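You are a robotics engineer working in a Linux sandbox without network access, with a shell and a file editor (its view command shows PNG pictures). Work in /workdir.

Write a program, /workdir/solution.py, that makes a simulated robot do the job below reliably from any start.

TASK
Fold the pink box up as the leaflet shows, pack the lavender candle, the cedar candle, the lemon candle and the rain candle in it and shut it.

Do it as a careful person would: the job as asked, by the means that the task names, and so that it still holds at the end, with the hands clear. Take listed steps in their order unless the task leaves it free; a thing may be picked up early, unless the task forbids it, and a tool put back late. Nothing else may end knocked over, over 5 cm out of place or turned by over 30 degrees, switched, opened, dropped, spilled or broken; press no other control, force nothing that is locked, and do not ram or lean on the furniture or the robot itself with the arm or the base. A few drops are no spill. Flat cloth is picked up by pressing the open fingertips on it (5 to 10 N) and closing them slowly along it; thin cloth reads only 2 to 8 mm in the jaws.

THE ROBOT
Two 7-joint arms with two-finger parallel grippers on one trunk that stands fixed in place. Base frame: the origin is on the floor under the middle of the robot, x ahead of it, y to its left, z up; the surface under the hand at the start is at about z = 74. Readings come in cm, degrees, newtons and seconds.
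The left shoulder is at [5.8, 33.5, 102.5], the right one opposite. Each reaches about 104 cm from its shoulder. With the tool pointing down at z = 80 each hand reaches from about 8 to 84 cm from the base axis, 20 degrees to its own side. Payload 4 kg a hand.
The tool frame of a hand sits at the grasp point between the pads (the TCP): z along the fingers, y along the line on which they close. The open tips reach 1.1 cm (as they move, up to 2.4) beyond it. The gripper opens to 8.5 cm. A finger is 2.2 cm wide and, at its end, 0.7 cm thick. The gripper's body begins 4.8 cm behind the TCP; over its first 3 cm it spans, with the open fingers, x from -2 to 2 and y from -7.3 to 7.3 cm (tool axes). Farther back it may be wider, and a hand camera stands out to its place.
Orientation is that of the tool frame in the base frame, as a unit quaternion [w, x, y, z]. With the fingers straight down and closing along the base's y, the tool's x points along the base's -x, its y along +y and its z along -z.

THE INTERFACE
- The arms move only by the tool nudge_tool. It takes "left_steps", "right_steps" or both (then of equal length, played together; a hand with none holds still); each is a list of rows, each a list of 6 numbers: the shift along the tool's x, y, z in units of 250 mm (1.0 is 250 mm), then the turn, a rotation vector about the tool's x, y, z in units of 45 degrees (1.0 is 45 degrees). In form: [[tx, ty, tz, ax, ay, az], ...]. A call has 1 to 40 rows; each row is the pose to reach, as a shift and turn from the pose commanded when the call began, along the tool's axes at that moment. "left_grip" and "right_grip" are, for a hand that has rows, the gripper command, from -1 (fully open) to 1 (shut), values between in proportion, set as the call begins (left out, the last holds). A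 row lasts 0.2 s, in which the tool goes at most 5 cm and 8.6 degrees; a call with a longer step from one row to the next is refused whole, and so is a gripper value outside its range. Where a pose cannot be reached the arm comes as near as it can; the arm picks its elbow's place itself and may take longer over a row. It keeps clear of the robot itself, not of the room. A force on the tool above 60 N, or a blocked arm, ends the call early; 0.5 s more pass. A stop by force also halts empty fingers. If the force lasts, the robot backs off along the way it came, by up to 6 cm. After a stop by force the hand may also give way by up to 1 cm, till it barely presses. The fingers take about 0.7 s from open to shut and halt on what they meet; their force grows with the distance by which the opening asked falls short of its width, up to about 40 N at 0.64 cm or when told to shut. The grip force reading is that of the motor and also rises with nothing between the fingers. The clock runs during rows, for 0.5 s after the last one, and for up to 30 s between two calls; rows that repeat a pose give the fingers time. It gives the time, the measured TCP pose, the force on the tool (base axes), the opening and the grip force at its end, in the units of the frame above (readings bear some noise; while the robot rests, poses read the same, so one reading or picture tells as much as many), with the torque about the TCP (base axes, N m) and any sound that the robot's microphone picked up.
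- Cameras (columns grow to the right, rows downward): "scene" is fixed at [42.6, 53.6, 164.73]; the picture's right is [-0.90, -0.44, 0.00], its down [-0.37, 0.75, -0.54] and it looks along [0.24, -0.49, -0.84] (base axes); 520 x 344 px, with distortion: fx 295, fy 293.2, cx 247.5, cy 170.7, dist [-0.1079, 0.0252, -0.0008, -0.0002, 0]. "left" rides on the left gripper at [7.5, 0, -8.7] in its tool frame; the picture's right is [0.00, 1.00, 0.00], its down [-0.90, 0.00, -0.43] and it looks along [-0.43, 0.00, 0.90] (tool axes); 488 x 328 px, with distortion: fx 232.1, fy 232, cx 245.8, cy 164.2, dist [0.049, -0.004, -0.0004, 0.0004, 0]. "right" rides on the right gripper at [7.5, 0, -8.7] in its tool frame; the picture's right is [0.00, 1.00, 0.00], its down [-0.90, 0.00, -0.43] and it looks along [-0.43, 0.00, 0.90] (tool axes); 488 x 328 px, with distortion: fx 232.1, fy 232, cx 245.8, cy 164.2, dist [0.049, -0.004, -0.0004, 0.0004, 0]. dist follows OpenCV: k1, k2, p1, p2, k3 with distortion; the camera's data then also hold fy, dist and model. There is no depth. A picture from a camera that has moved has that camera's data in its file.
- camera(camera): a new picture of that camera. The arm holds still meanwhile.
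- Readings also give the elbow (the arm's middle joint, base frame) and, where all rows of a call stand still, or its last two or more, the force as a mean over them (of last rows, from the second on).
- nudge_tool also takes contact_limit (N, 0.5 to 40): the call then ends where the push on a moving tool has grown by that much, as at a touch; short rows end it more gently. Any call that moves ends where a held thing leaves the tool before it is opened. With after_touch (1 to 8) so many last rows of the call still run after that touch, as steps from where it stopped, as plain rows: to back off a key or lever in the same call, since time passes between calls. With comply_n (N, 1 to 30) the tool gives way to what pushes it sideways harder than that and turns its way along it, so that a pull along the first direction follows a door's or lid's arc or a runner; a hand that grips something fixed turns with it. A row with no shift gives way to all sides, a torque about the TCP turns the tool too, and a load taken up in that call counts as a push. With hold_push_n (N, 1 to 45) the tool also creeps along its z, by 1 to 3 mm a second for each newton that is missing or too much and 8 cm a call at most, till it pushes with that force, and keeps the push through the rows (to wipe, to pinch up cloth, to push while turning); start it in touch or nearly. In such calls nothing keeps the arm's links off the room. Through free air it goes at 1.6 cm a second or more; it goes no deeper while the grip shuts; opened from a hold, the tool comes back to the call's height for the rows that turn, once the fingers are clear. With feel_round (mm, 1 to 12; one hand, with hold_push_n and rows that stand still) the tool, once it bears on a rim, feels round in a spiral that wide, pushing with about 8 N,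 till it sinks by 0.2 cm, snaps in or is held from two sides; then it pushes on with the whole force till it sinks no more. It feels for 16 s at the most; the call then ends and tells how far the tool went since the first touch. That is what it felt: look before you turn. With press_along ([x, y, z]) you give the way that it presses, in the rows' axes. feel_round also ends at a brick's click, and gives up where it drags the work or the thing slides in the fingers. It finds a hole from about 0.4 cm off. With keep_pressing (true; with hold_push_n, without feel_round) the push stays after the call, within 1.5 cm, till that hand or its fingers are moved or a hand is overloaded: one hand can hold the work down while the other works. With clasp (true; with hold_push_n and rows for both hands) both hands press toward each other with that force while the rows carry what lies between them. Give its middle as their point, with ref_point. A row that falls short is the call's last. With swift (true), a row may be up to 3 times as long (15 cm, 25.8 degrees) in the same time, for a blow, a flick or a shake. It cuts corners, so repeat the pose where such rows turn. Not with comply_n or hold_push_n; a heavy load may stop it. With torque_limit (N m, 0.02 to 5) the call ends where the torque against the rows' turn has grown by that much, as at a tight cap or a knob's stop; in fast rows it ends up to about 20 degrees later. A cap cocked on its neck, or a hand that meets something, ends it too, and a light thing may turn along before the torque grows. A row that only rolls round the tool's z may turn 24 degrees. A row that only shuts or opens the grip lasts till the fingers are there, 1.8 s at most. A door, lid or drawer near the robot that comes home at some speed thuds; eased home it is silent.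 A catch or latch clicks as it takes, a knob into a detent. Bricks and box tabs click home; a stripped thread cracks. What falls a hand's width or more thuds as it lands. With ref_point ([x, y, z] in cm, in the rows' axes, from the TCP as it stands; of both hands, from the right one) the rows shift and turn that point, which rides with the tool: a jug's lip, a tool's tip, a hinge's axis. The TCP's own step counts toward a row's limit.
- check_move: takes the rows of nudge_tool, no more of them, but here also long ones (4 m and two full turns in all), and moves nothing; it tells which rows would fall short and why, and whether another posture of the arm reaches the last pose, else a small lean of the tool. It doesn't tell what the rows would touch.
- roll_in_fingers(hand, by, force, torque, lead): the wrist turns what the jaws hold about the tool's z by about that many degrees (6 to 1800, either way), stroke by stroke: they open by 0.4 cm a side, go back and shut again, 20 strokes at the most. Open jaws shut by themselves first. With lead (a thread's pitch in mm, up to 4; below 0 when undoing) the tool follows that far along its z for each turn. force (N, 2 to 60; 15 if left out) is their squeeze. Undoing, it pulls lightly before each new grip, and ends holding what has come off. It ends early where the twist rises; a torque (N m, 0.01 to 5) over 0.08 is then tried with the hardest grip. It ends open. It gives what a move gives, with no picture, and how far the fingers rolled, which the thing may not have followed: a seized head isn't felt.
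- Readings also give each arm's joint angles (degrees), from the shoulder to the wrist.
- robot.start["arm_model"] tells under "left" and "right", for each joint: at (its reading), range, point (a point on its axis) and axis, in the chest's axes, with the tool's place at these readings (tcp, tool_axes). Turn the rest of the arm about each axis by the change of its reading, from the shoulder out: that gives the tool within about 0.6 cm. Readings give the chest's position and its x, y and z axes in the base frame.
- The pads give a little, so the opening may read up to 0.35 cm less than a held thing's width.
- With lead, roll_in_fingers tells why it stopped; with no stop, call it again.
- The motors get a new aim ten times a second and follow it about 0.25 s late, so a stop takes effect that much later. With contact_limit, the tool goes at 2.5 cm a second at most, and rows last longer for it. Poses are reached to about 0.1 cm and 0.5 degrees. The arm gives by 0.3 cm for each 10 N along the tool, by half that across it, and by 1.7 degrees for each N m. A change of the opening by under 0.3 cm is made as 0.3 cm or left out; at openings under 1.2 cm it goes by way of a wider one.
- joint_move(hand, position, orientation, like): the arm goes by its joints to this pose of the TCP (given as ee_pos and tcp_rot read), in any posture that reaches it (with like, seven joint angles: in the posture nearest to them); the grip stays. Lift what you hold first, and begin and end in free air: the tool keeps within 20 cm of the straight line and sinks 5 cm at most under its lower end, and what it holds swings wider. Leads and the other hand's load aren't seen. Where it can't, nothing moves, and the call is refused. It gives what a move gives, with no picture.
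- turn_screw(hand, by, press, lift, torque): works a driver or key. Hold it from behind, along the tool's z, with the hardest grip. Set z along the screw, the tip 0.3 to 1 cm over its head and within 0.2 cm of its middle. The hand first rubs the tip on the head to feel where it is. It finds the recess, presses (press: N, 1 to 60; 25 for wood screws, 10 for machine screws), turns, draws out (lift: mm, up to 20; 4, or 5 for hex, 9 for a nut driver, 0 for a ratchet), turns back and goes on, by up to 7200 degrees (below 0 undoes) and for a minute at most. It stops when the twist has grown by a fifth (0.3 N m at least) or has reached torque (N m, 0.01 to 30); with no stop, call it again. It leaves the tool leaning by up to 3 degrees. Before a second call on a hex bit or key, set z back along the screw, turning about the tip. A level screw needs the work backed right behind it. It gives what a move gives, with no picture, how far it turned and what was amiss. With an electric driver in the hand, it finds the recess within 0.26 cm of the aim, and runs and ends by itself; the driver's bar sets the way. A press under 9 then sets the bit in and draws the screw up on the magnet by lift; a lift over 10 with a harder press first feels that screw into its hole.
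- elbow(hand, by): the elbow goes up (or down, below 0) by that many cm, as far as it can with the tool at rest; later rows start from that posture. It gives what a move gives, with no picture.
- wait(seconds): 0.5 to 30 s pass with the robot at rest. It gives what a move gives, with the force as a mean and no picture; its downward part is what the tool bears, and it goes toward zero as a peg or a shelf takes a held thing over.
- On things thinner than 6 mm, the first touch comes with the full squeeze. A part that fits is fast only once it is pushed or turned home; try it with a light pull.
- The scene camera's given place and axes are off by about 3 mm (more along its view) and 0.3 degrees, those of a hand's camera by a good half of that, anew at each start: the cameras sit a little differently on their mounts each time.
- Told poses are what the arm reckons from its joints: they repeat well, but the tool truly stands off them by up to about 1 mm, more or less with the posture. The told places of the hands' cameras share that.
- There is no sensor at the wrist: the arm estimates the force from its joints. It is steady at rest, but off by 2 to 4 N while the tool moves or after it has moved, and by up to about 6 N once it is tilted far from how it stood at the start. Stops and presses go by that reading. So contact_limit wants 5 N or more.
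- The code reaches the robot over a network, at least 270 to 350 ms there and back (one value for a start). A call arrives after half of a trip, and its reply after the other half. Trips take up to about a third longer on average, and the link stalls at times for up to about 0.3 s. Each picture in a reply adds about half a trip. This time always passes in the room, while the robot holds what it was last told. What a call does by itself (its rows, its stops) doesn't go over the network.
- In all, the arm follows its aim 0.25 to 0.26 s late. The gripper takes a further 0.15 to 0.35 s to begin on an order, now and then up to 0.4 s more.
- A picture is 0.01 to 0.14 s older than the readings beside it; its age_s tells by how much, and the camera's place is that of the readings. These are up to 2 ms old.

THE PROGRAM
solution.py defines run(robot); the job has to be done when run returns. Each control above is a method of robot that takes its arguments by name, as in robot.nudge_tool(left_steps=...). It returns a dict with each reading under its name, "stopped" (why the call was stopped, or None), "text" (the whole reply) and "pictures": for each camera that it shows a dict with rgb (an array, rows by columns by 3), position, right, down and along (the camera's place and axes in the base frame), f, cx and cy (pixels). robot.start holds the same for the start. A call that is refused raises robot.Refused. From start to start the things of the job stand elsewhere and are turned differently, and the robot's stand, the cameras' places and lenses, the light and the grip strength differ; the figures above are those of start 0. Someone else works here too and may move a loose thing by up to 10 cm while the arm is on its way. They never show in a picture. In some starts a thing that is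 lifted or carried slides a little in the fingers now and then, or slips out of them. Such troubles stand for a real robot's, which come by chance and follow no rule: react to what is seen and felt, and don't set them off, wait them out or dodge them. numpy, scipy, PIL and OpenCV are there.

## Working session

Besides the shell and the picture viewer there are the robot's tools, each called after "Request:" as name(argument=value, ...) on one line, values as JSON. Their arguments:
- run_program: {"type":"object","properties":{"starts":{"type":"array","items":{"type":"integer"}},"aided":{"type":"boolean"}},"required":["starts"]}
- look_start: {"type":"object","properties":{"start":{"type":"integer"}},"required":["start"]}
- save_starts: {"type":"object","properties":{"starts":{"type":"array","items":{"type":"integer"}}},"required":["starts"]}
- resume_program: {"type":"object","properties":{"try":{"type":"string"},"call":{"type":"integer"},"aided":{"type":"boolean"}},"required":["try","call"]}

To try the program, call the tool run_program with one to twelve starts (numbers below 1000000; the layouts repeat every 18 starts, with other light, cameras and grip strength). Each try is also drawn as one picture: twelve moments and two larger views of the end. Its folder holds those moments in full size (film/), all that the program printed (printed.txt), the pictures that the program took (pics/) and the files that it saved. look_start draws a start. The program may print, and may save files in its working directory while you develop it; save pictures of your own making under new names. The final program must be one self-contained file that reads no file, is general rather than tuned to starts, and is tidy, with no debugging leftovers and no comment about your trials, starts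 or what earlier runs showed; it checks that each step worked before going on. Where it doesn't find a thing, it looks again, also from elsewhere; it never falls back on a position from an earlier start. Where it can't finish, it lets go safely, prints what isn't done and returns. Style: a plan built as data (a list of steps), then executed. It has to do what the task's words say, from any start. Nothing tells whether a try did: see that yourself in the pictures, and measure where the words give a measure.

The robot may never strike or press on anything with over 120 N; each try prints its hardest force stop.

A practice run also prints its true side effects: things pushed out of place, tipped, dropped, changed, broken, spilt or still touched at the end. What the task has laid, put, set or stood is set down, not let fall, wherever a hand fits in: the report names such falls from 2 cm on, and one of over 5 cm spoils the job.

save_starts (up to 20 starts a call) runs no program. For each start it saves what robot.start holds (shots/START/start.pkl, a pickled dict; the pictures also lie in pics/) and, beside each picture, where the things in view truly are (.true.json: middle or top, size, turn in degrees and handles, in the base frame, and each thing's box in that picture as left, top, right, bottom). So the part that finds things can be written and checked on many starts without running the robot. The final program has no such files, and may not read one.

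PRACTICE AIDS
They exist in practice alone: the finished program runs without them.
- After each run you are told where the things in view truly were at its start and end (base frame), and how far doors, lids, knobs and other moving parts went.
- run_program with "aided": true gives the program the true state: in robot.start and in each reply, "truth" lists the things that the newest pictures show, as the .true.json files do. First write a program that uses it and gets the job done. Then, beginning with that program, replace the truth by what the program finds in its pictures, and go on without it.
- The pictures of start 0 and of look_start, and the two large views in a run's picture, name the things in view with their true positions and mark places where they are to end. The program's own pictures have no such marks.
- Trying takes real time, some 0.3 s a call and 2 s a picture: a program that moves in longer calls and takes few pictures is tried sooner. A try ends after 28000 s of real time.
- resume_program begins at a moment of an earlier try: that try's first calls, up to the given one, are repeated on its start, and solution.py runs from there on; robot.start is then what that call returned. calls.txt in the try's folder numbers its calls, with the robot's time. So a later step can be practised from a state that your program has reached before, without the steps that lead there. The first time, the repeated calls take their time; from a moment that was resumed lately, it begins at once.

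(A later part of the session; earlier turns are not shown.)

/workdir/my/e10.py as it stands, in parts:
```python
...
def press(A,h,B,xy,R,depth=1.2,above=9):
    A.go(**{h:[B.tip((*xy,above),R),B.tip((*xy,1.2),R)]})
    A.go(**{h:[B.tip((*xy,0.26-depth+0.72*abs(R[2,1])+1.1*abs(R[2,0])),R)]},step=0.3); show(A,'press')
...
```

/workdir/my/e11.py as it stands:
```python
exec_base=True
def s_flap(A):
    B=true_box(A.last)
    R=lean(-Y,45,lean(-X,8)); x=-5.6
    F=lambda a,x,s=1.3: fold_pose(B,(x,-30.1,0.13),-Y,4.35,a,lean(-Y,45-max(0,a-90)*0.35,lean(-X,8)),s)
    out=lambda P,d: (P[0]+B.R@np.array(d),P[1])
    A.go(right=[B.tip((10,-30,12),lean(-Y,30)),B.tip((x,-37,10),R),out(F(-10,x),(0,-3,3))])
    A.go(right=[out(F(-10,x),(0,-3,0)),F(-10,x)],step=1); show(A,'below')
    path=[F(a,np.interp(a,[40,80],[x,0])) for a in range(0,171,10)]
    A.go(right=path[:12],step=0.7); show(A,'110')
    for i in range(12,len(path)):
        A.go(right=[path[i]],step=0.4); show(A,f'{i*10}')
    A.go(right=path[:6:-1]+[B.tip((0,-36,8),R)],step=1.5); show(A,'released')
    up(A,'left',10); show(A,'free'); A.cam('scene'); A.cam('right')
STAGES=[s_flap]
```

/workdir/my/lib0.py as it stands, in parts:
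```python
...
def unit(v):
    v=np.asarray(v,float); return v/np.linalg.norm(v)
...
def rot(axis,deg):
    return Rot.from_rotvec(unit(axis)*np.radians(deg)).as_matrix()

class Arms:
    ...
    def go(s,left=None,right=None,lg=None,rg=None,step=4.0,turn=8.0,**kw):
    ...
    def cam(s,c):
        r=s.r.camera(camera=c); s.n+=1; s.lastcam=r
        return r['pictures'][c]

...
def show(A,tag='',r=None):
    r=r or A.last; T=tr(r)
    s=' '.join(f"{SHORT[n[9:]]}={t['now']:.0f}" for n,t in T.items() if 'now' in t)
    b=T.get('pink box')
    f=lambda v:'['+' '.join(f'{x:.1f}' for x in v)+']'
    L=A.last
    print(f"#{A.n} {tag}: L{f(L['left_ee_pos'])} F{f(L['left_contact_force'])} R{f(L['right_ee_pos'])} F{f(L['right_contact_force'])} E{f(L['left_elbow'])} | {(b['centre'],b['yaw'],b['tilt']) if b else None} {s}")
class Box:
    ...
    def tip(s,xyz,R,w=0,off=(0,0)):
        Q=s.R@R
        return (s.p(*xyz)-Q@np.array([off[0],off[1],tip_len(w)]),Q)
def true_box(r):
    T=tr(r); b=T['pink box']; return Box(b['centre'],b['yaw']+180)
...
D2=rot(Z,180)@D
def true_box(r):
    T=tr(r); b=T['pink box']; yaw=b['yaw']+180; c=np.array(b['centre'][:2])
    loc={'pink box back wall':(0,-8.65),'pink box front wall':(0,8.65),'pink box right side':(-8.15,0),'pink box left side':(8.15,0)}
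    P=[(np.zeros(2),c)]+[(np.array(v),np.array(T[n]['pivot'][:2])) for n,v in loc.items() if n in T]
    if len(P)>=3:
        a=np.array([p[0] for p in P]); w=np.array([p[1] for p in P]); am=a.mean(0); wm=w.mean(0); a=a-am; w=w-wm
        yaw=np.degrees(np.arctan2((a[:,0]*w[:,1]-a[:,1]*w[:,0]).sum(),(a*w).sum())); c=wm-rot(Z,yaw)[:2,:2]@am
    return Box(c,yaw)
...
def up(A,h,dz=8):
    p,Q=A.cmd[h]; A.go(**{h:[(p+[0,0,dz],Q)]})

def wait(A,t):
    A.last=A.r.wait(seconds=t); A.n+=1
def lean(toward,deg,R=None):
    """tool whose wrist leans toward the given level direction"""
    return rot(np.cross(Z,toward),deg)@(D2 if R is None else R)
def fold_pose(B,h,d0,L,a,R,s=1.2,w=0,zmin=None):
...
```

View /workdir/my/z.png

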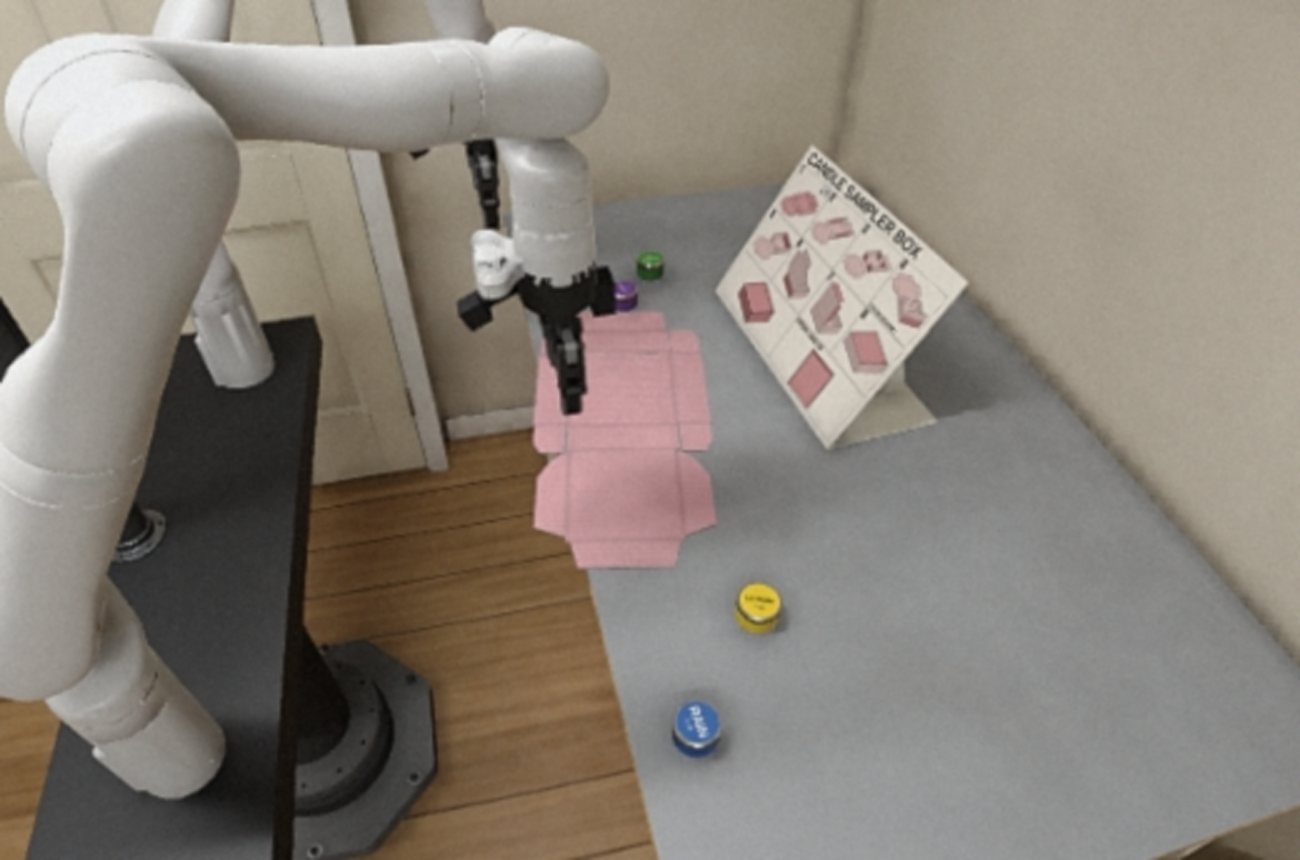

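```bash
cd /workdir; ls -l --time-style=full-iso runs/02[0-3]_start0/printed.txt my/e9.py my/e10.py my/e11.py my/e12.py | awk '{print $7,$9}'
cat > my/e13.py <<'E'
def RD(a=40,b=12): return lean(-Y,b,lean(-X,a,D))
def s_bw(A):
    B=true_box(A.last)
    press(A,'left',B,(0,-1),lean(Y,12),above=11)
    B=true_box(A.last)
    p=B.p(-12,-22,18); R0=lean(-Y,10,lean(-X,20))
    A.go(right=[(p,R0)]); print(A.last['right_joint angles'])
    A.go(right=[(p,lean(-Y,10,lean(-X,20,rot(Z,a)@D2))) for a in (90,180)]); print(A.last['right_joint angles'])
    R=RD()
    F=lambda a: fold_pose(B,(-7.0,-8.65,0.13),-Y,4.2,a,R,0)
    def F(a,gap=0,x=-6.9):
        t=np.radians(a); d=-Y*np.cos(t)+Z*np.sin(t); n=Y*np.sin(t)+Z*np.cos(t)
        c=np.array([x,-8.65,0.13])+4.0*d-(0.13+gap+np.interp(a,[0,45,90],[1.7,1.7,1.0]))*n
        return B.tip(c,R)
    A.go(right=[B.tip((-12,-12.6,10),R),F(0,0.5,-11)]); print(A.last['right_joint angles'])
    A.go(right=[F(0,0.5)],step=1); show(A,'below')
    path=[F(a) for a in range(0,101,10)]
    for i,j in ((0,4),(4,7),(7,9),(9,10),(10,11)):
        A.go(right=path[i:j],step=0.8); show(A,f'{j*10-10}')
    A.go(right=path[:2:-1]+[F(30,0,-12)],step=1.5); show(A,'released')
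    A.go(right=[B.tip((-14,-14,12),R)]); print(A.last['right_joint angles'])
    up(A,'left',12); show(A,'free'); A.cam('scene')
STAGES=[s_bw]
E
cat my/lib0.py my/e10.py my/e13.py > solution.py
```

```text
04:54:30.179853232 my/e10.py
05:00:31.480506577 my/e11.py
05:04:21.372514979 my/e12.py
04:48:58.724481257 my/e9.py
04:52:32.592489074 runs/020_start0/printed.txt
04:59:50.790298553 runs/021_start0/printed.txt
05:03:25.404512934 runs/022_start0/printed.txt
05:07:20.616521530 runs/023_start0/printed.txt
```

Request:
resume_program(try="022_start0", call=270, aided=true)

```text
start 0: the program ran to its end; ended at 604 s after 15 calls; force stops 0; side effects: none; picture: runs/024_start0/film.png
truly, at the start (base frame, cm): pink box middle [66.9, 6.4, 74.1], turned -179.0 degrees; lavender candle middle [66.6, 41.9, 75.7], turned 0.0 degrees; pink box inside top [66.9, 6.3, 74.3], turned -179.0 degrees; cedar candle middle [58.1, 38.6, 75.7], turned -152.0 degrees; lemon candle middle [62.7, -34.8, 75.7], turned -153.0 degrees; rain candle middle [74.3, -32.1, 75.7], turned 71.0 degrees; pink box right lid wing middle [57.5, -15.9, 74.1], turned to 0.0 degrees (shut 90.0, open 0.0); pink box right front ear middle [56.1, 17.6, 74.1], turned to -0.0 degrees (shut 90.0, open 0.0); pink box right back ear middle [56.3, -4.8, 74.1], turned to 0.0 degrees (shut 90.0, open 0.0); pink box lid middle [67.2, -15.5, 74.1], turned to 0.0 degrees (shut 90.0, open 0.0); pink box lid flap middle [67.3, -25.7, 74.1], turned to 0.0 degrees (shut 90.0, open 0.0); pink box inner wall middle [66.7, 23.4, 74.1], turned to -0.0 degrees (shut 90.0, open 0.0); pink box back wall middle [67.0, -4.8, 74.1], turned to -0.0 degrees (shut 90.0, open 0.0); pink box wall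 top middle [66.8, 20.6, 74.1], turned to -0.0 degrees (shut 90.0, open 0.0); pink box front wall middle [66.8, 17.7, 74.1], turned to -0.0 degrees (shut 90.0, open 0.0); pink box right side middle [56.2, 6.3, 74.1], turned to -0.0 degrees (shut 90.0, open 0.0)
truly, at the end (base frame, cm): pink box middle [53.8, 7.6, 74.1], turned -178.0 degrees; lavender candle middle [66.6, 41.9, 75.7], turned 0.0 degrees; pink box inside top [53.8, 7.5, 74.3], turned -178.0 degrees; cedar candle middle [58.1, 38.6, 75.7], turned -152.0 degrees; lemon candle middle [62.7, -34.8, 75.7], turned -153.0 degrees; rain candle middle [74.3, -32.1, 75.7], turned 71.0 degrees; pink box right lid wing middle [46.5, -11.6, 83.3], turned to 81.9 degrees (shut 90.0, open 0.0); pink box wall top middle [53.5, 16.0, 79.3], turned to 75.6 degrees (shut 90.0, open 0.0); pink box right side middle [45.6, 7.3, 76.7], turned to 88.5 degrees (shut 90.0, open 0.0); pink box inner wall middle [53.5, 15.6, 76.9], turned to 103.4 degrees (shut 90.0, open 0.0); pink box left side middle [62.0, 7.9, 76.7], turned to 88.4 degrees (shut 90.0, open 0.0); pink box right back ear middle [48.7, -1.2, 76.8], turned to 83.5 degrees (shut 90.0, open 0.0); pink box front wall middle [53.5, 16.3, 76.7], turned to 89.7 degrees (shut 90.0, open 0.0); pink box left back ear middle [59.5, -0.8, 76.8], turned to 83.3 degrees (shut 90.0, open 0.0); pink box back wall middle [54.2, -3.1, 75.6], turned to 34.3 degrees (shut 90.0, open 0.0); pink box lid middle [54.5, -12.1, 81.5], turned to -1.2 degrees (shut 90.0, open 0.0)
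truly, parts that move: pink box right lid wing turns from 90 (shut) to 0 (open) degrees: 0 at the start, 0 to 82.1 on the way, 81.9 at the end; pink box right front ear turns from 90 (shut) to 0 (open) degrees: -0 at the start, -0 to -0 on the way, -0 at the end; pink box right back ear turns from 90 (shut) to 0 (open) degrees: 0 at the start, 0 to 90.1 on the way, 83.5 at the end; pink box lid turns from 90 (shut) to 0 (open) degrees: 0 at the start, -1.2 to 0 on the way, -1.2 at the end; pink box lid flap turns from 90 (shut) to 0 (open) degrees: 0 at the start, 0 to 92.7 on the way, 92.7 at the end; pink box inner wall turns from 90 (shut) to 0 (open) degrees: -0 at the start, -0 to 103.4 on the way, 103.4 at the end; pink box back wall turns from 90 (shut) to 0 (open) degrees: -0 at the start, -0 to 90.5 on the way, 34.3 at the end; pink box wall top turns from 90 (shut) to 0 (open) degrees: -0 at the start, -0 to 94.4 on the way, 75.6 at the end
off left 1.07 0.4 [-6.0, 60.9, -52.7, 91.3, 48.6, 46.2, -60.8]
#2 press: L[53.2 6.6 76.6] F[-4.4 5.6 19.8] R[52.4 -30.7 83.7] F[-1.6 -1.1 0.0] E[42.2 37.6 123.4] | ([53.2, 7.2, 74.1], -180.0, 0) fS=90 nS=90 IW=85 FW=90 WT=94 fBE=81 nBE=78 fFE=90 FLAP=93 BW=0
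[-31.0, 38.8, -87.4, 127.1, 70.5, 50.6, -98.2]
[-26.9, 59.5, -104.2, 126.8, 79.2, 77.6, 73.1]
[17.6, 75.3, -55.0, 138.4, 131.1, 91.1, 12.3]
#6 below: L[53.4 6.5 76.6] F[-1.3 4.4 17.3] R[44.6 -6.0 73.5] F[-6.1 0.4 -2.8] E[42.2 37.6 123.4] | ([53.4, 7.1, 74.1], -179.0, 0) nBE=78 nS=90 fS=90 IW=85 FW=90 WT=94 BW=0 nW=82 fBE=81 fFE=90
#7 30: L[53.7 6.4 76.9] F[1.7 1.6 17.0] R[44.6 -6.5 75.9] F[-4.0 -1.7 -11.2] E[42.2 37.6 123.5] | ([53.7, 6.9, 74.4], -177.0, 1) nBE=78 nS=89 fS=90 IW=87 FW=89 WT=93 nW=82 fBE=81 BW=16 fFE=90
off right 1.21 1.6 [10.1, 65.4, -59.4, 134.2, 124.2, 79.4, 23.5]
#8 60: L[53.7 6.4 77.4] F[-1.3 4.6 25.7] R[44.5 -6.1 77.8] F[-6.1 -9.8 -13.6] E[42.0 37.8 123.8] | ([53.7, 7.0, 74.9], -177.0, 5) nBE=79 nS=88 fS=89 IW=97 FW=90 nW=82 WT=82 fBE=81 BW=23 fFE=90
off right 1.74 2.2 [11.0, 64.4, -61.1, 132.4, 120.7, 79.5, 25.1]
#9 80: L[53.8 6.8 77.5] F[0.7 5.0 19.8] R[44.4 -5.2 78.7] F[-9.2 -15.3 -12.2] E[41.9 37.9 123.8] | ([53.8, 7.3, 74.9], -178.0, 5) nBE=82 nS=88 fS=88 IW=103 FW=90 nW=82 WT=76 fBE=83 BW=34 fFE=90
#10 90: L[53.7 6.9 76.7] F[1.5 7.8 16.5] R[44.9 -2.4 80.5] F[-8.4 -8.2 -8.1] E[42.2 37.7 123.5] | ([53.9, 7.6, 74.2], -177.0, 0) nBE=90 BW=90 nS=88 nW=82 fS=88 IW=103 FW=90 WT=76 fBE=90 fFE=90
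#11 100: L[53.8 7.2 76.7] F[2.4 10.8 18.2] R[44.9 -1.8 80.5] F[-9.3 -11.1 -9.5] E[42.1 37.7 123.5] | ([54.1, 8.0, 74.2], -179.0, 0) nBE=90 BW=90 nS=88 nW=82 fS=88 IW=103 fBE=90 FW=90 WT=76 fFE=90
off right 1.59 2.2 [18.0, 70.1, -58.7, 140.2, 127.3, 90.4, 12.1]
#12 released: L[53.8 6.9 76.7] F[3.2 8.0 15.7] R[40.2 -5.0 77.2] F[-1.8 1.0 -1.3] E[42.2 37.6 123.5] | ([54.1, 7.7, 74.1], -178.0, 0) nS=88 fS=88 IW=103 nBE=84 FW=90 WT=76 fBE=83 BW=34 fFE=90 nW=82
[11.3, 50.8, -76.5, 141.7, 103.7, 82.5, 21.2]
#14 free: L[53.2 6.6 87.7] F[-0.9 2.1 -1.3] R[37.7 -7.2 87.8] F[-1.8 1.8 -1.1] E[38.6 39.0 128.4] | ([53.8, 7.6, 74.1], -178.0, 0) nW=82 WT=76 nS=88 IW=103 fS=88 nBE=84 FW=90 fBE=83 fFE=90 BW=34
== end of s_bw call 15
```

```bash
cd /workdir; tail -1 runs/024_start0/calls.txt
cat > my/e14.py <<'E'
def s_top(A):
    B=true_box(A.last)
    A.go(left=[B.tip((0,8.2,12),D2),B.tip((0,8.2,6.0),D2)],lg=0)
    for z in (5.3,4.9,4.5):
        A.go(left=[B.tip((0,8.2,z),D2)],step=0.2); show(A,f'press {z}')
    A.go(left=[B.tip((0,8.2,10),D2)]); show(A,'up')
def s_shut(A):
    B=true_box(A.last)
    RL=lean(Y,20,rot(Z,90)@D2)
    L=lambda z,dy=0: B.tip((0,7.65+dy,z),RL,0,(-1.1,0))
    A.go(left=[L(10),L(6.5)]); A.go(left=[L(5.0)],step=0.3); show(A,'horn'); print(A.last['left_joint angles'])
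    p=B.p(-10,-36,20)
    A.go(right=[(p,lean(-Y,30,D))]); print(A.last['right_joint angles'])
    A.go(right=[(p,lean(-Y,30,rot(Z,a)@D)) for a in (-90,-180)],rg=8.5); print(A.last['right_joint angles'])
    def P(beta,t,back=0,s=1.2):
        b=np.radians(beta); d=-Y*np.cos(b)+Z*np.sin(b); n=Y*np.sin(b)+Z*np.cos(b)
        c=np.array([0,-8.65,0.13])+(5.15-s)*d-0.13*n-back*Y
        return B.tip(c,lean(-Y,t),8.5,(0,4.25))
    A.go(right=[B.tip((0,-36,12),lean(-Y,75),8.5),P(36,75,20)]); show(A,'behind'); print(A.last['right_joint angles'])
    for back in (10,4,0):
        A.go(right=[P(36,75,back)],step=1.5); show(A,f'back {back}')
    for b,t in ((55,75),(70,72),(80,68),(88,62)):
        A.go(right=[P(b,t)],step=0.7,turn=3); show(A,f'beta {b}')
    for t in (50,40,32,27,22):
        A.go(right=[P(89,t)],step=0.7,turn=3); show(A,f't {t}')
    A.cam('scene'); A.cam('right')
    A.go(left=[L(6,0.5),L(9,3)],step=1); show(A,'horn off')
    for t in (17,12,9,6):
        A.go(right=[P(89,t)],step=0.7,turn=2); show(A,f't {t}')
    p,R=A.cmd['right']
    A.go(right=[(p+B.R@[0,-1,0.5],R),(p+B.R@[0,-2,8],R)],step=0.5); show(A,'off')
    wait(A,10); show(A,'later'); A.cam('scene'); A.cam('right')
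STAGES=[s_top,s_shut]
E
cat my/lib0.py my/e10.py my/e14.py > solution.py
```

```text
285 603.8 s camera
```

Request:
resume_program(try="024_start0", call=285, aided=true)

```text
start 0: the program ran to its end; ended at 672 s after 33 calls; force stops 0; side effects: sampler lid is still touched; picture: runs/025_start0/film.png
truly, at the start (base frame, cm): pink box middle [66.9, 6.4, 74.1], turned -179.0 degrees; lavender candle middle [66.6, 41.9, 75.7], turned 0.0 degrees; pink box inside top [66.9, 6.3, 74.3], turned -179.0 degrees; cedar candle middle [58.1, 38.6, 75.7], turned -152.0 degrees; lemon candle middle [62.7, -34.8, 75.7], turned -153.0 degrees; rain candle middle [74.3, -32.1, 75.7], turned 71.0 degrees; pink box right lid wing middle [57.5, -15.9, 74.1], turned to 0.0 degrees (shut 90.0, open 0.0); pink box right front ear middle [56.1, 17.6, 74.1], turned to -0.0 degrees (shut 90.0, open 0.0); pink box right back ear middle [56.3, -4.8, 74.1], turned to 0.0 degrees (shut 90.0, open 0.0); pink box lid middle [67.2, -15.5, 74.1], turned to 0.0 degrees (shut 90.0, open 0.0); pink box lid flap middle [67.3, -25.7, 74.1], turned to 0.0 degrees (shut 90.0, open 0.0); pink box inner wall middle [66.7, 23.4, 74.1], turned to -0.0 degrees (shut 90.0, open 0.0); pink box back wall middle [67.0, -4.8, 74.1], turned to -0.0 degrees (shut 90.0, open 0.0); pink box wall top middle [66.8, 20.6, 74.1], turned to -0.0 degrees (shut 90.0, open 0.0); pink box front wall middle [66.8, 17.7, 74.1], turned to -0.0 degrees (shut 90.0, open 0.0); pink box right side middle [56.2, 6.3, 74.1], turned to -0.0 degrees (shut 90.0, open 0.0)
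truly, at the end (base frame, cm): pink box middle [54.1, 12.0, 74.1], turned -178.0 degrees; lavender candle middle [66.6, 41.9, 75.7], turned 0.0 degrees; cedar candle middle [58.1, 38.6, 75.7], turned -152.0 degrees; lemon candle middle [62.7, -34.8, 75.7], turned -153.0 degrees; rain candle middle [74.3, -32.1, 75.7], turned 71.0 degrees; pink box lid middle [54.4, 5.4, 85.8], turned to 55.4 degrees (shut 90.0, open 0.0); pink box right lid wing middle [46.3, 7.0, 85.0], turned to 82.4 degrees (shut 90.0, open 0.0); pink box left lid wing middle [62.1, 7.6, 85.0], turned to 86.2 degrees (shut 90.0, open 0.0); pink box lid flap middle [54.1, 11.5, 91.7], turned to 89.4 degrees (shut 90.0, open 0.0); pink box back wall middle [54.5, 2.2, 76.5], turned to 65.8 degrees (shut 90.0, open 0.0); pink box right back ear middle [49.1, 3.3, 76.8], turned to 87.7 degrees (shut 90.0, open 0.0); pink box left back ear middle [59.8, 3.7, 76.8], turned to 87.7 degrees (shut 90.0, open 0.0); pink box right side middle [45.9, 11.7, 76.7], turned to 88.8 degrees (shut 90.0, open 0.0); pink box left side middle [62.3, 12.2, 76.7], turned to 88.8 degrees (shut 90.0, open 0.0); leaflet middle [95.1, -6.4, 87.3], turned -90.0 degrees
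truly, parts that move: pink box right lid wing turns from 90 (shut) to 0 (open) degrees: 0 at the start, 0 to 87.3 on the way, 82.4 at the end; pink box right front ear turns from 90 (shut) to 0 (open) degrees: -0 at the start, -0 to -0 on the way, -0 at the end; pink box right back ear turns from 90 (shut) to 0 (open) degrees: 0 at the start, 0 to 90.1 on the way, 87.7 at the end; pink box lid turns from 90 (shut) to 0 (open) degrees: 0 at the start, -2.1 to 78.9 on the way, 55.4 at the end; pink box lid flap turns from 90 (shut) to 0 (open) degrees: 0 at the start, 0 to 108.2 on the way, 89.4 at the end; pink box inner wall turns from 90 (shut) to 0 (open) degrees: -0 at the start, -0 to 103.4 on the way, 98.9 at the end; pink box back wall turns from 90 (shut) to 0 (open) degrees: -0 at the start, -0 to 90.5 on the way, 65.8 at the end; pink box wall top turns from 90 (shut) to 0 (open) degrees: -0 at the start, -0 to 94.4 on the way, 80.2 at the end
9 FW=90 BW=90 LID=40 nBE=90 fFE=90 fBE=90 FLAP=93 nW=82
#19 t 40: L[53.9 17.1 81.8] F[-0.8 4.3 16.6] R[54.1 1.2 81.8] F[-0.3 -2.9 1.8] E[35.1 44.0 130.9] | ([54.1, 8.2, 74.2], -178.0, 0) WT=80 IW=99 FW=90 BW=90 LID=52 FLAP=93 nBE=90 fFE=90 fBE=90 nW=87
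#20 t 32: L[53.9 17.1 81.8] F[-0.9 4.2 16.6] R[54.0 1.7 81.3] F[-2.1 -1.9 1.8] E[35.1 44.0 130.9] | ([54.1, 8.2, 74.2], -178.0, 0) WT=80 FLAP=93 BW=90 IW=99 FW=90 LID=62 nBE=90 fFE=90 fBE=90 nW=87
#21 t 27: L[53.9 17.1 81.8] F[-1.0 4.9 17.0] R[54.1 1.9 81.2] F[-1.2 -3.6 2.8] E[35.1 44.0 130.9] | ([54.1, 8.2, 74.1], -178.0, 0) WT=80 FLAP=98 BW=90 IW=99 FW=90 LID=66 nBE=90 fFE=90 fBE=90 nW=87
#22 t 22: L[53.9 17.1 81.8] F[-1.0 4.9 17.1] R[54.0 2.1 80.8] F[-0.6 -1.2 1.9] E[35.1 44.0 130.9] | ([54.1, 8.2, 74.1], -178.0, 0) FLAP=108 WT=80 BW=90 IW=99 FW=90 LID=73 nBE=90 fBE=90 fFE=90 nW=87
#25 horn off: L[53.4 20.1 84.9] F[-0.6 1.3 -2.2] R[54.0 2.2 80.7] F[-1.4 -0.4 1.0] E[32.6 46.2 132.3] | ([54.0, 8.4, 74.1], -178.0, 0) BW=90 FLAP=94 LID=74 nBE=90 fBE=90 FW=90 nW=87 fW=87 nS=89 fS=89
#26 t 17: L[53.4 20.1 84.8] F[-0.7 1.3 -2.3] R[54.1 2.6 81.0] F[-1.6 -1.6 7.4] E[32.6 46.1 132.3] | ([54.2, 8.6, 74.1], -178.0, 0) BW=90 FLAP=95 LID=74 nBE=90 fBE=90 FW=90 nW=87 fW=87 nS=89 fS=89
off right 1.11 1.3 [13.7, 53.0, -32.4, 78.8, 19.5, 47.1, -43.3]
#27 t 12: L[53.3 20.1 84.8] F[-0.7 1.2 -2.2] R[54.2 2.9 81.1] F[-2.6 -1.8 14.6] E[32.6 46.1 132.3] | ([54.2, 8.6, 74.1], -178.0, 0) LID=79 BW=86 FLAP=89 nBE=89 fBE=89 FW=90 nW=87 fW=87 nS=89 fS=89
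off right 1.45 1.7 [16.5, 53.1, -30.6, 76.6, 20.1, 49.9, -45.1]
#28 t 9: L[53.3 20.1 84.8] F[-0.6 1.3 -2.3] R[54.1 3.2 81.2] F[-1.9 0.3 17.9] E[32.6 46.1 132.3] | ([54.2, 8.6, 74.1], -178.0, 0) LID=79 FLAP=89 BW=86 nBE=89 fBE=89 FW=90 nW=87 fW=87 nS=89 fS=89
off right 1.8 1.9 [19.1, 53.3, -29.0, 74.3, 20.9, 52.9, -46.5]
#29 t 6: L[53.4 20.1 84.9] F[-0.6 1.2 -2.3] R[54.1 3.4 81.3] F[-4.0 1.0 22.6] E[32.6 46.1 132.3] | ([54.2, 8.6, 74.1], -178.0, 0) LID=79 FLAP=89 BW=86 nBE=89 fBE=89 FW=90 nW=87 fW=87 nS=89 fS=89
off right 1.71 2.0 [17.1, 48.1, -30.9, 72.0, 20.0, 62.1, -45.2]
#30 off: L[53.4 20.1 84.8] F[-0.6 1.2 -2.2] R[54.1 1.1 87.7] F[1.1 0.3 -1.8] E[32.6 46.1 132.3] | ([54.1, 12.0, 74.2], -178.0, 0) LID=55 FW=90 nW=82 fW=86 FLAP=89 BW=66 nBE=88 fBE=88 nS=89 fS=89
#31 later: L[53.4 20.1 84.8] F[-0.7 1.3 -2.2] R[54.1 1.0 87.7] F[1.1 0.2 -1.5] E[32.6 46.1 132.3] | ([54.1, 12.0, 74.1], -178.0, 0) LID=55 FW=90 nW=82 fW=86 FLAP=89 BW=66 nBE=88 fBE=88 nS=89 fS=89
== end of s_shut call 33
```

```bash
cd /workdir; cut -c1-215 runs/025_start0/printed.txt | sed 's/E\[[^]]*\]//' | head -16
```

```text
#2 press 5.3: L[53.6 15.8 82.0] F[-0.7 1.4 4.4] R[37.7 -7.2 87.8] F[-1.8 1.6 -0.9]  | ([53.8, 7.6, 74.1], -178.0, 0) WT=76 IW=103 FW=90 fFE=90 nW=82 fS=88 nS=88 nBE=83 fBE=83 LID=-1
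#3 press 4.9: L[53.6 15.8 81.9] F[-2.7 2.2 12.0] R[37.7 -7.2 87.8] F[-1.9 1.5 -1.0]  | ([53.8, 7.6, 74.1], -178.0, 0) WT=76 IW=103 FW=90 fFE=90 nW=82 nS=88 fS=88 nBE=83 fBE=83 LID=-1
#4 press 4.5: L[53.6 15.7 81.9] F[-4.1 3.1 17.5] R[37.7 -7.2 87.8] F[-1.7 1.5 -0.9]  | ([53.8, 7.6, 74.1], -178.0, 0) WT=78 IW=101 FW=90 fFE=91 nW=82 fS=89 nS=89 nBE=83 fBE=83 LID=-1
#5 up: L[53.6 15.8 86.4] F[0.0 1.6 -0.4] R[37.7 -7.2 87.8] F[-1.9 1.6 -1.0]  | ([53.8, 7.6, 74.1], -178.0, 0) WT=80 IW=99 FW=90 fFE=90 nW=82 fS=89 nS=89 nBE=83 LID=-1 fBE=83
== end of s_top call 5
#7 horn: L[53.5 17.1 81.6] F[-4.8 3.5 14.2] R[37.7 -7.2 87.8] F[-2.1 2.0 -1.0]  | ([53.8, 7.6, 74.1], -178.0, 0) WT=80 FW=90 IW=99 fFE=90 nW=82 fS=89 nS=89 nBE=83 LID=-1 fBE=83
[-19.6, 48.5, -42.1, 98.7, 17.2, 37.7, -115.5]
[-54.8, 82.8, -115.5, 105.2, 58.6, 87.2, 121.9]
[-60.3, 47.5, -75.7, 105.0, 19.1, 56.7, -17.9]
#10 behind: L[53.6 17.1 81.6] F[-4.5 2.9 14.4] R[55.0 -24.2 80.7] F[-2.0 -3.2 0.5]  | ([53.8, 7.6, 74.1], -178.0, 0) WT=80 FW=90 IW=99 fFE=91 FLAP=92 LID=-1 fS=89 nS=89 fW=86 nW=82
[-55.2, 99.0, -75.5, 80.1, 15.7, 62.5, 9.9]
#11 back 10: L[53.9 17.1 81.8] F[-1.6 3.9 16.6] R[54.6 -14.3 80.8] F[-0.9 -2.3 0.7]  | ([54.1, 8.2, 74.1], -178.0, 0) WT=80 IW=99 FW=90 LID=-2 fFE=90 FLAP=93 nW=82 fW=86 BW=46 fS=89
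#12 back 4: L[53.9 17.1 81.8] F[-1.6 3.6 16.5] R[54.4 -8.3 80.7] F[-1.0 -1.7 0.0]  | ([54.1, 8.2, 74.2], -178.0, 0) WT=80 IW=99 FW=90 LID=-1 fFE=90 BW=64 nBE=88 nW=82 fBE=88 fW=86
#13 back 0: L[53.9 17.1 81.8] F[-1.5 3.6 16.5] R[54.2 -4.3 80.8] F[-0.3 -3.2 1.1]  | ([54.1, 8.2, 74.1], -178.0, 0) WT=80 IW=99 FW=90 BW=82 LID=0 fFE=90 nBE=89 fBE=89 nW=82 fW=86
#14 beta 55: L[53.9 17.1 81.8] F[-1.6 4.0 16.8] R[54.2 -3.4 81.7] F[-0.4 -2.8 0.9]  | ([54.1, 8.2, 74.2], -178.0, 0) WT=80 IW=99 FW=90 BW=86 LID=1 fFE=90 nBE=89 fBE=89 nW=82 fW=86
#15 beta 70: L[53.9 17.1 81.8] F[-0.6 4.3 16.9] R[54.2 -2.3 82.2] F[-0.9 -2.1 1.3]  | ([54.1, 8.2, 74.3], -178.0, 1) WT=80 IW=99 FW=90 BW=90 LID=4 fFE=90 nBE=90 fBE=90 nW=82 fW=86
```

```bash
cd /workdir; sed -n 305,311p runs/025_start0/calls.txt
cat > my/e15.py <<'E'
def s_shut(A):
    B=Box([54.1,8.2],2)
    RL=lean(Y,20,rot(Z,90)@D2)
    L=lambda z,dy=0: B.tip((0,7.65+dy,z),RL,0,(-1.1,0))
    def P(beta,t,back=0,s=1.2):
        b=np.radians(beta); d=-Y*np.cos(b)+Z*np.sin(b); n=Y*np.sin(b)+Z*np.cos(b)
        c=np.array([0,-8.65,0.13])+(5.15-s)*d-0.13*n-back*Y
        return B.tip(c,lean(-Y,t),8.5,(0,4.25))
    for t in (19,16,14):
        A.go(right=[P(89,t)],step=0.7,turn=2); show(A,f't {t}')
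    A.go(left=[L(6,0.5),L(9,3)],step=1); show(A,'horn off')
    for t in (12,10,8,6):
        A.go(right=[P(89,t)],step=0.7,turn=2); show(A,f't {t}')
    p,R=A.cmd['right']
    A.go(right=[(p+B.R@[0,-1,0.5],R)],step=0.5); show(A,'off')
    A.go(right=[(p+B.R@[0,-2,8],R)],step=0.5); show(A,'off')
    wait(A,10); show(A,'later'); A.cam('scene'); A.cam('right')
STAGES=[s_shut]
E
cat my/lib0.py my/e10.py my/e15.py > solution.py
```

```text
305 645.0 s nudge_tool
306 646.2 s nudge_tool
307 647.4 s nudge_tool
308 647.8 s camera
309 648.2 s camera
310 650.4 s nudge_tool
311 651.8 s nudge_tool
```

Request:
resume_program(try="025_start0", call=307, aided=true)

```text
start 0: the program ran to its end; ended at 675 s after 13 calls; force stops 0; side effects: none; picture: runs/026_start0/film.png
truly, at the start (base frame, cm): pink box middle [66.9, 6.4, 74.1], turned -179.0 degrees; lavender candle middle [66.6, 41.9, 75.7], turned 0.0 degrees; pink box inside top [66.9, 6.3, 74.3], turned -179.0 degrees; cedar candle middle [58.1, 38.6, 75.7], turned -152.0 degrees; lemon candle middle [62.7, -34.8, 75.7], turned -153.0 degrees; rain candle middle [74.3, -32.1, 75.7], turned 71.0 degrees; pink box right lid wing middle [57.5, -15.9, 74.1], turned to 0.0 degrees (shut 90.0, open 0.0); pink box right front ear middle [56.1, 17.6, 74.1], turned to -0.0 degrees (shut 90.0, open 0.0); pink box right back ear middle [56.3, -4.8, 74.1], turned to 0.0 degrees (shut 90.0, open 0.0); pink box lid middle [67.2, -15.5, 74.1], turned to 0.0 degrees (shut 90.0, open 0.0); pink box lid flap middle [67.3, -25.7, 74.1], turned to 0.0 degrees (shut 90.0, open 0.0); pink box inner wall middle [66.7, 23.4, 74.1], turned to -0.0 degrees (shut 90.0, open 0.0); pink box back wall middle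 [67.0, -4.8, 74.1], turned to -0.0 degrees (shut 90.0, open 0.0); pink box wall top middle [66.8, 20.6, 74.1], turned to -0.0 degrees (shut 90.0, open 0.0); pink box front wall middle [66.8, 17.7, 74.1], turned to -0.0 degrees (shut 90.0, open 0.0); pink box right side middle [56.2, 6.3, 74.1], turned to -0.0 degrees (shut 90.0, open 0.0)
truly, at the end (base frame, cm): pink box middle [54.0, 8.5, 74.1], turned -178.0 degrees; lavender candle middle [66.6, 41.9, 75.7], turned 0.0 degrees; pink box inside top [54.0, 8.3, 74.3], turned -178.0 degrees; cedar candle middle [58.1, 38.6, 75.7], turned -152.0 degrees; rain candle middle [74.3, -32.1, 75.7], turned 71.0 degrees; pink box wall top middle [53.7, 16.8, 79.3], turned to 80.2 degrees (shut 90.0, open 0.0); pink box lid middle [54.1, 6.4, 83.3], turned to 66.4 degrees (shut 90.0, open 0.0); pink box lid flap middle [53.8, 14.4, 85.4], turned to 92.4 degrees (shut 90.0, open 0.0); pink box front wall middle [53.7, 17.2, 76.7], turned to 89.5 degrees (shut 90.0, open 0.0); pink box inner wall middle [53.7, 16.5, 76.8], turned to 98.9 degrees (shut 90.0, open 0.0); pink box left front ear middle [58.9, 17.0, 76.7], turned to 89.6 degrees (shut 90.0, open 0.0); pink box back wall middle [54.3, -0.4, 76.7], turned to 83.9 degrees (shut 90.0, open 0.0); pink box left lid wing middle [61.8, 7.9, 81.7], turned to 87.5 degrees (shut 90.0, open 0.0); pink box right lid wing middle [46.2, 7.4, 81.7], turned to 87.5 degrees (shut 90.0, open 0.0); pink box left back ear middle [59.6, 0.3, 76.7], turned to 89.2 degrees (shut 90.0, open 0.0); pink box right back ear middle [49.0, -0.1, 76.7], turned to 89.2 degrees (shut 90.0, open 0.0)
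truly, parts that move: pink box right lid wing turns from 90 (shut) to 0 (open) degrees: 0 at the start, 0 to 87.9 on the way, 87.5 at the end; pink box right front ear turns from 90 (shut) to 0 (open) degrees: -0 at the start, -0 to -0 on the way, -0 at the end; pink box right back ear turns from 90 (shut) to 0 (open) degrees: 0 at the start, 0 to 90.1 on the way, 89.2 at the end; pink box lid turns from 90 (shut) to 0 (open) degrees: 0 at the start, -2.1 to 91.7 on the way, 66.4 at the end; pink box lid flap turns from 90 (shut) to 0 (open) degrees: 0 at the start, 0 to 116.6 on the way, 92.4 at the end; pink box inner wall turns from 90 (shut) to 0 (open) degrees: -0 at the start, -0 to 103.4 on the way, 98.9 at the end; pink box back wall turns from 90 (shut) to 0 (open) degrees: -0 at the start, -0 to 90.5 on the way, 83.9 at the end; pink box wall top turns from 90 (shut) to 0 (open) degrees: -0 at the start, -0 to 80.2 on the way, 80.2 at the end
#1 t 19: L[53.8 17.1 81.8] F[-1.1 5.0 17.1] R[54.1 3.0 80.5] F[-1.1 -3.5 3.1] E[35.1 44.0 130.9] | ([54.1, 8.2, 74.1], -178.0, 0) FLAP=111 WT=80 LID=78 IW=99 FW=90 BW=90 nBE=90 fFE=90 fBE=90 nW=87
#2 t 16: L[53.8 17.1 81.8] F[-1.3 5.1 17.4] R[54.3 3.2 80.5] F[-1.4 -1.2 3.8] E[35.1 44.0 130.9] | ([54.1, 8.2, 74.1], -178.0, 0) WT=80 FLAP=114 LID=79 IW=99 FW=90 BW=90 nBE=90 fFE=90 fBE=90 nW=88
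#3 t 14: L[53.8 17.1 81.8] F[-0.9 4.9 16.9] R[54.3 3.3 80.4] F[-0.7 -1.4 5.0] E[35.1 44.0 130.9] | ([54.1, 8.2, 74.1], -178.0, 0) WT=80 FLAP=117 LID=81 IW=99 FW=90 BW=90 nBE=90 fFE=90 fBE=90 nW=88
#4 horn off: L[53.4 20.6 84.0] F[-1.7 1.2 -1.2] R[54.3 3.3 80.2] F[-0.1 -0.3 2.1] E[33.1 46.5 131.7] | ([54.1, 8.8, 74.1], -178.0, 0) BW=90 LID=84 WT=80 FLAP=95 nBE=90 fBE=90 FW=90 IW=99 fFE=90 nW=88
#5 t 12: L[53.4 20.6 83.9] F[-1.6 1.1 -1.3] R[54.3 3.4 80.0] F[0.9 2.0 2.1] E[33.2 46.5 131.6] | ([54.1, 8.9, 74.1], -178.0, 0) BW=90 LID=86 WT=80 nBE=90 fBE=90 FLAP=93 FW=90 IW=99 fFE=90 nW=88
#6 t 10: L[53.4 20.6 84.0] F[-1.6 1.2 -1.3] R[54.2 3.4 79.8] F[0.2 1.4 1.5] E[33.2 46.5 131.6] | ([54.1, 8.9, 74.1], -178.0, 0) BW=90 LID=89 WT=80 nBE=90 fBE=90 FLAP=93 FW=90 IW=99 fFE=90 nW=88
#7 t 8: L[53.4 20.6 84.0] F[-1.6 1.2 -1.3] R[54.2 3.5 79.8] F[0.2 0.6 3.2] E[33.2 46.5 131.6] | ([54.1, 8.9, 74.1], -178.0, 0) BW=90 LID=90 WT=80 nBE=90 fBE=90 FW=90 FLAP=93 IW=99 fFE=90 nW=88
#8 t 6: L[53.4 20.6 84.0] F[-1.7 1.2 -1.2] R[54.3 3.5 79.7] F[-0.9 0.5 3.1] E[33.2 46.5 131.6] | ([54.1, 8.9, 74.1], -178.0, 0) BW=90 LID=92 WT=80 nBE=90 fBE=90 FW=90 IW=99 FLAP=93 fFE=90 nW=88
#9 off: L[53.4 20.6 83.9] F[-1.7 1.1 -1.2] R[54.3 2.5 80.0] F[-0.1 0.6 -0.1] E[33.2 46.5 131.6] | ([54.0, 8.4, 74.1], -178.0, 0) BW=90 LID=91 WT=80 fBE=90 nBE=90 FW=90 IW=99 FLAP=92 fFE=90 fW=88
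#10 off: L[53.4 20.6 83.9] F[-1.6 1.2 -1.3] R[54.4 1.6 87.7] F[0.5 1.4 -0.1] E[33.2 46.5 131.6] | ([54.0, 8.5, 74.1], -178.0, 0) FLAP=92 WT=80 LID=71 FW=90 IW=99 fFE=90 BW=85 fW=88 fBE=89 nW=88
#11 later: L[53.4 20.6 83.9] F[-1.7 1.1 -1.3] R[54.4 1.6 87.6] F[0.4 1.3 -0.1] E[33.2 46.5 131.6] | ([54.0, 8.5, 74.1], -178.0, 0) WT=80 LID=66 FLAP=92 FW=90 IW=99 fFE=90 BW=84 fW=88 nW=88 fBE=89
== end of s_shut call 13
```

```bash
cd /workdir; cat > my/e16.py <<'E'
def ear_pose(B,sx,sy,psi,phi,R,r=4.0,z=3.0,gap=0):
    f,s=np.radians(phi),np.radians(psi)
    u=np.array([sx*np.cos(f),0,np.sin(f)]); n=np.array([-sx*np.sin(f),0,np.cos(f)])
    e=sy*Y*np.cos(s)+n*np.sin(s); m=-sy*Y*np.sin(s)+n*np.cos(s); m[2]=0; m=unit(m)
    c=np.array([sx*8.15,sy*8.35,0.13])+4.3*u+r*e
    k=R.T@m; off=0.13+0.3+abs(k[0])*0.8+abs(k[1])*0.85+gap
    c=c-m*off
    tip=c+R[:,2]*(z-c[2])/R[2,2]
    return B.tip(tip,R)
def s_flap(A):
    B=true_box(A.last)
    R=lean(-Y,45,lean(-X,8)); x=-5.6
    F=lambda a,x,s=1.3: fold_pose(B,(x,-30.1,0.13),-Y,4.35,a,R,s)
    out=lambda P,d: (P[0]+B.R@np.array(d),P[1])
    A.go(right=[B.tip((10,-30,12),lean(-Y,30)),B.tip((x,-37,10),R),out(F(-10,x),(0,-3,3))])
    A.go(right=[out(F(-10,x),(0,-3,0)),F(-10,x)],step=1); show(A,'below')
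    path=[F(a,x) for a in range(0,101,10)]
    A.go(right=path,step=0.7); show(A,'100')
    A.go(right=path[:2:-1]+[B.tip((x,-38,3),R),B.tip((x,-36,10),R)],step=1.5); show(A,'released')
    up(A,'left',10)
def s_be(A):
    B=true_box(A.last)
    press(A,'left',B,(0,0),lean(Y,15),above=11)
    for sx in (1,-1):
        B=true_box(A.last); R=lean(-Y,8)
        p0=ear_pose(B,sx,-1,70,89,R,gap=0.5)
        A.go(right=[(p0[0]+[0,0,7],R),p0])
        path=[ear_pose(B,sx,-1,a,89,R) for a in range(80,171,10)]
        A.go(right=path,step=0.8); show(A,'top')
        back=path[::-1]+[p0]
        A.go(right=back+[(back[-1][0]+[0,0,7],back[-1][1])],step=1.5); show(A,'released')
def s_bw(A):
    B=true_box(A.last)
    R=lean(-Y,45,lean(-X,8)); x=-6
    F=lambda a,x: fold_pose(B,(x,-8.65,0.13),-Y,21.45,a,R,2.5)
    out=lambda P,d: (P[0]+B.R@np.array(d),P[1])
    A.go(right=[B.tip((x,-38,10),R),out(F(-2,x),(0,-5,5)),out(F(-2,x),(0,-5,0)),F(-2,x)],step=2); show(A,'below')
    path=[F(a,np.interp(a,[10,40],[x,0])) for a in range(0,101,5)]
    for i,j in ((0,3),(3,5)):
        A.go(right=path[i:j],step=1.5); show(A,f'{j*5-5}')
STAGES=[s_flap,s_be,s_bw]
E
cat my/lib0.py my/e10.py my/e16.py > solution.py
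```

```text
(no output)
```

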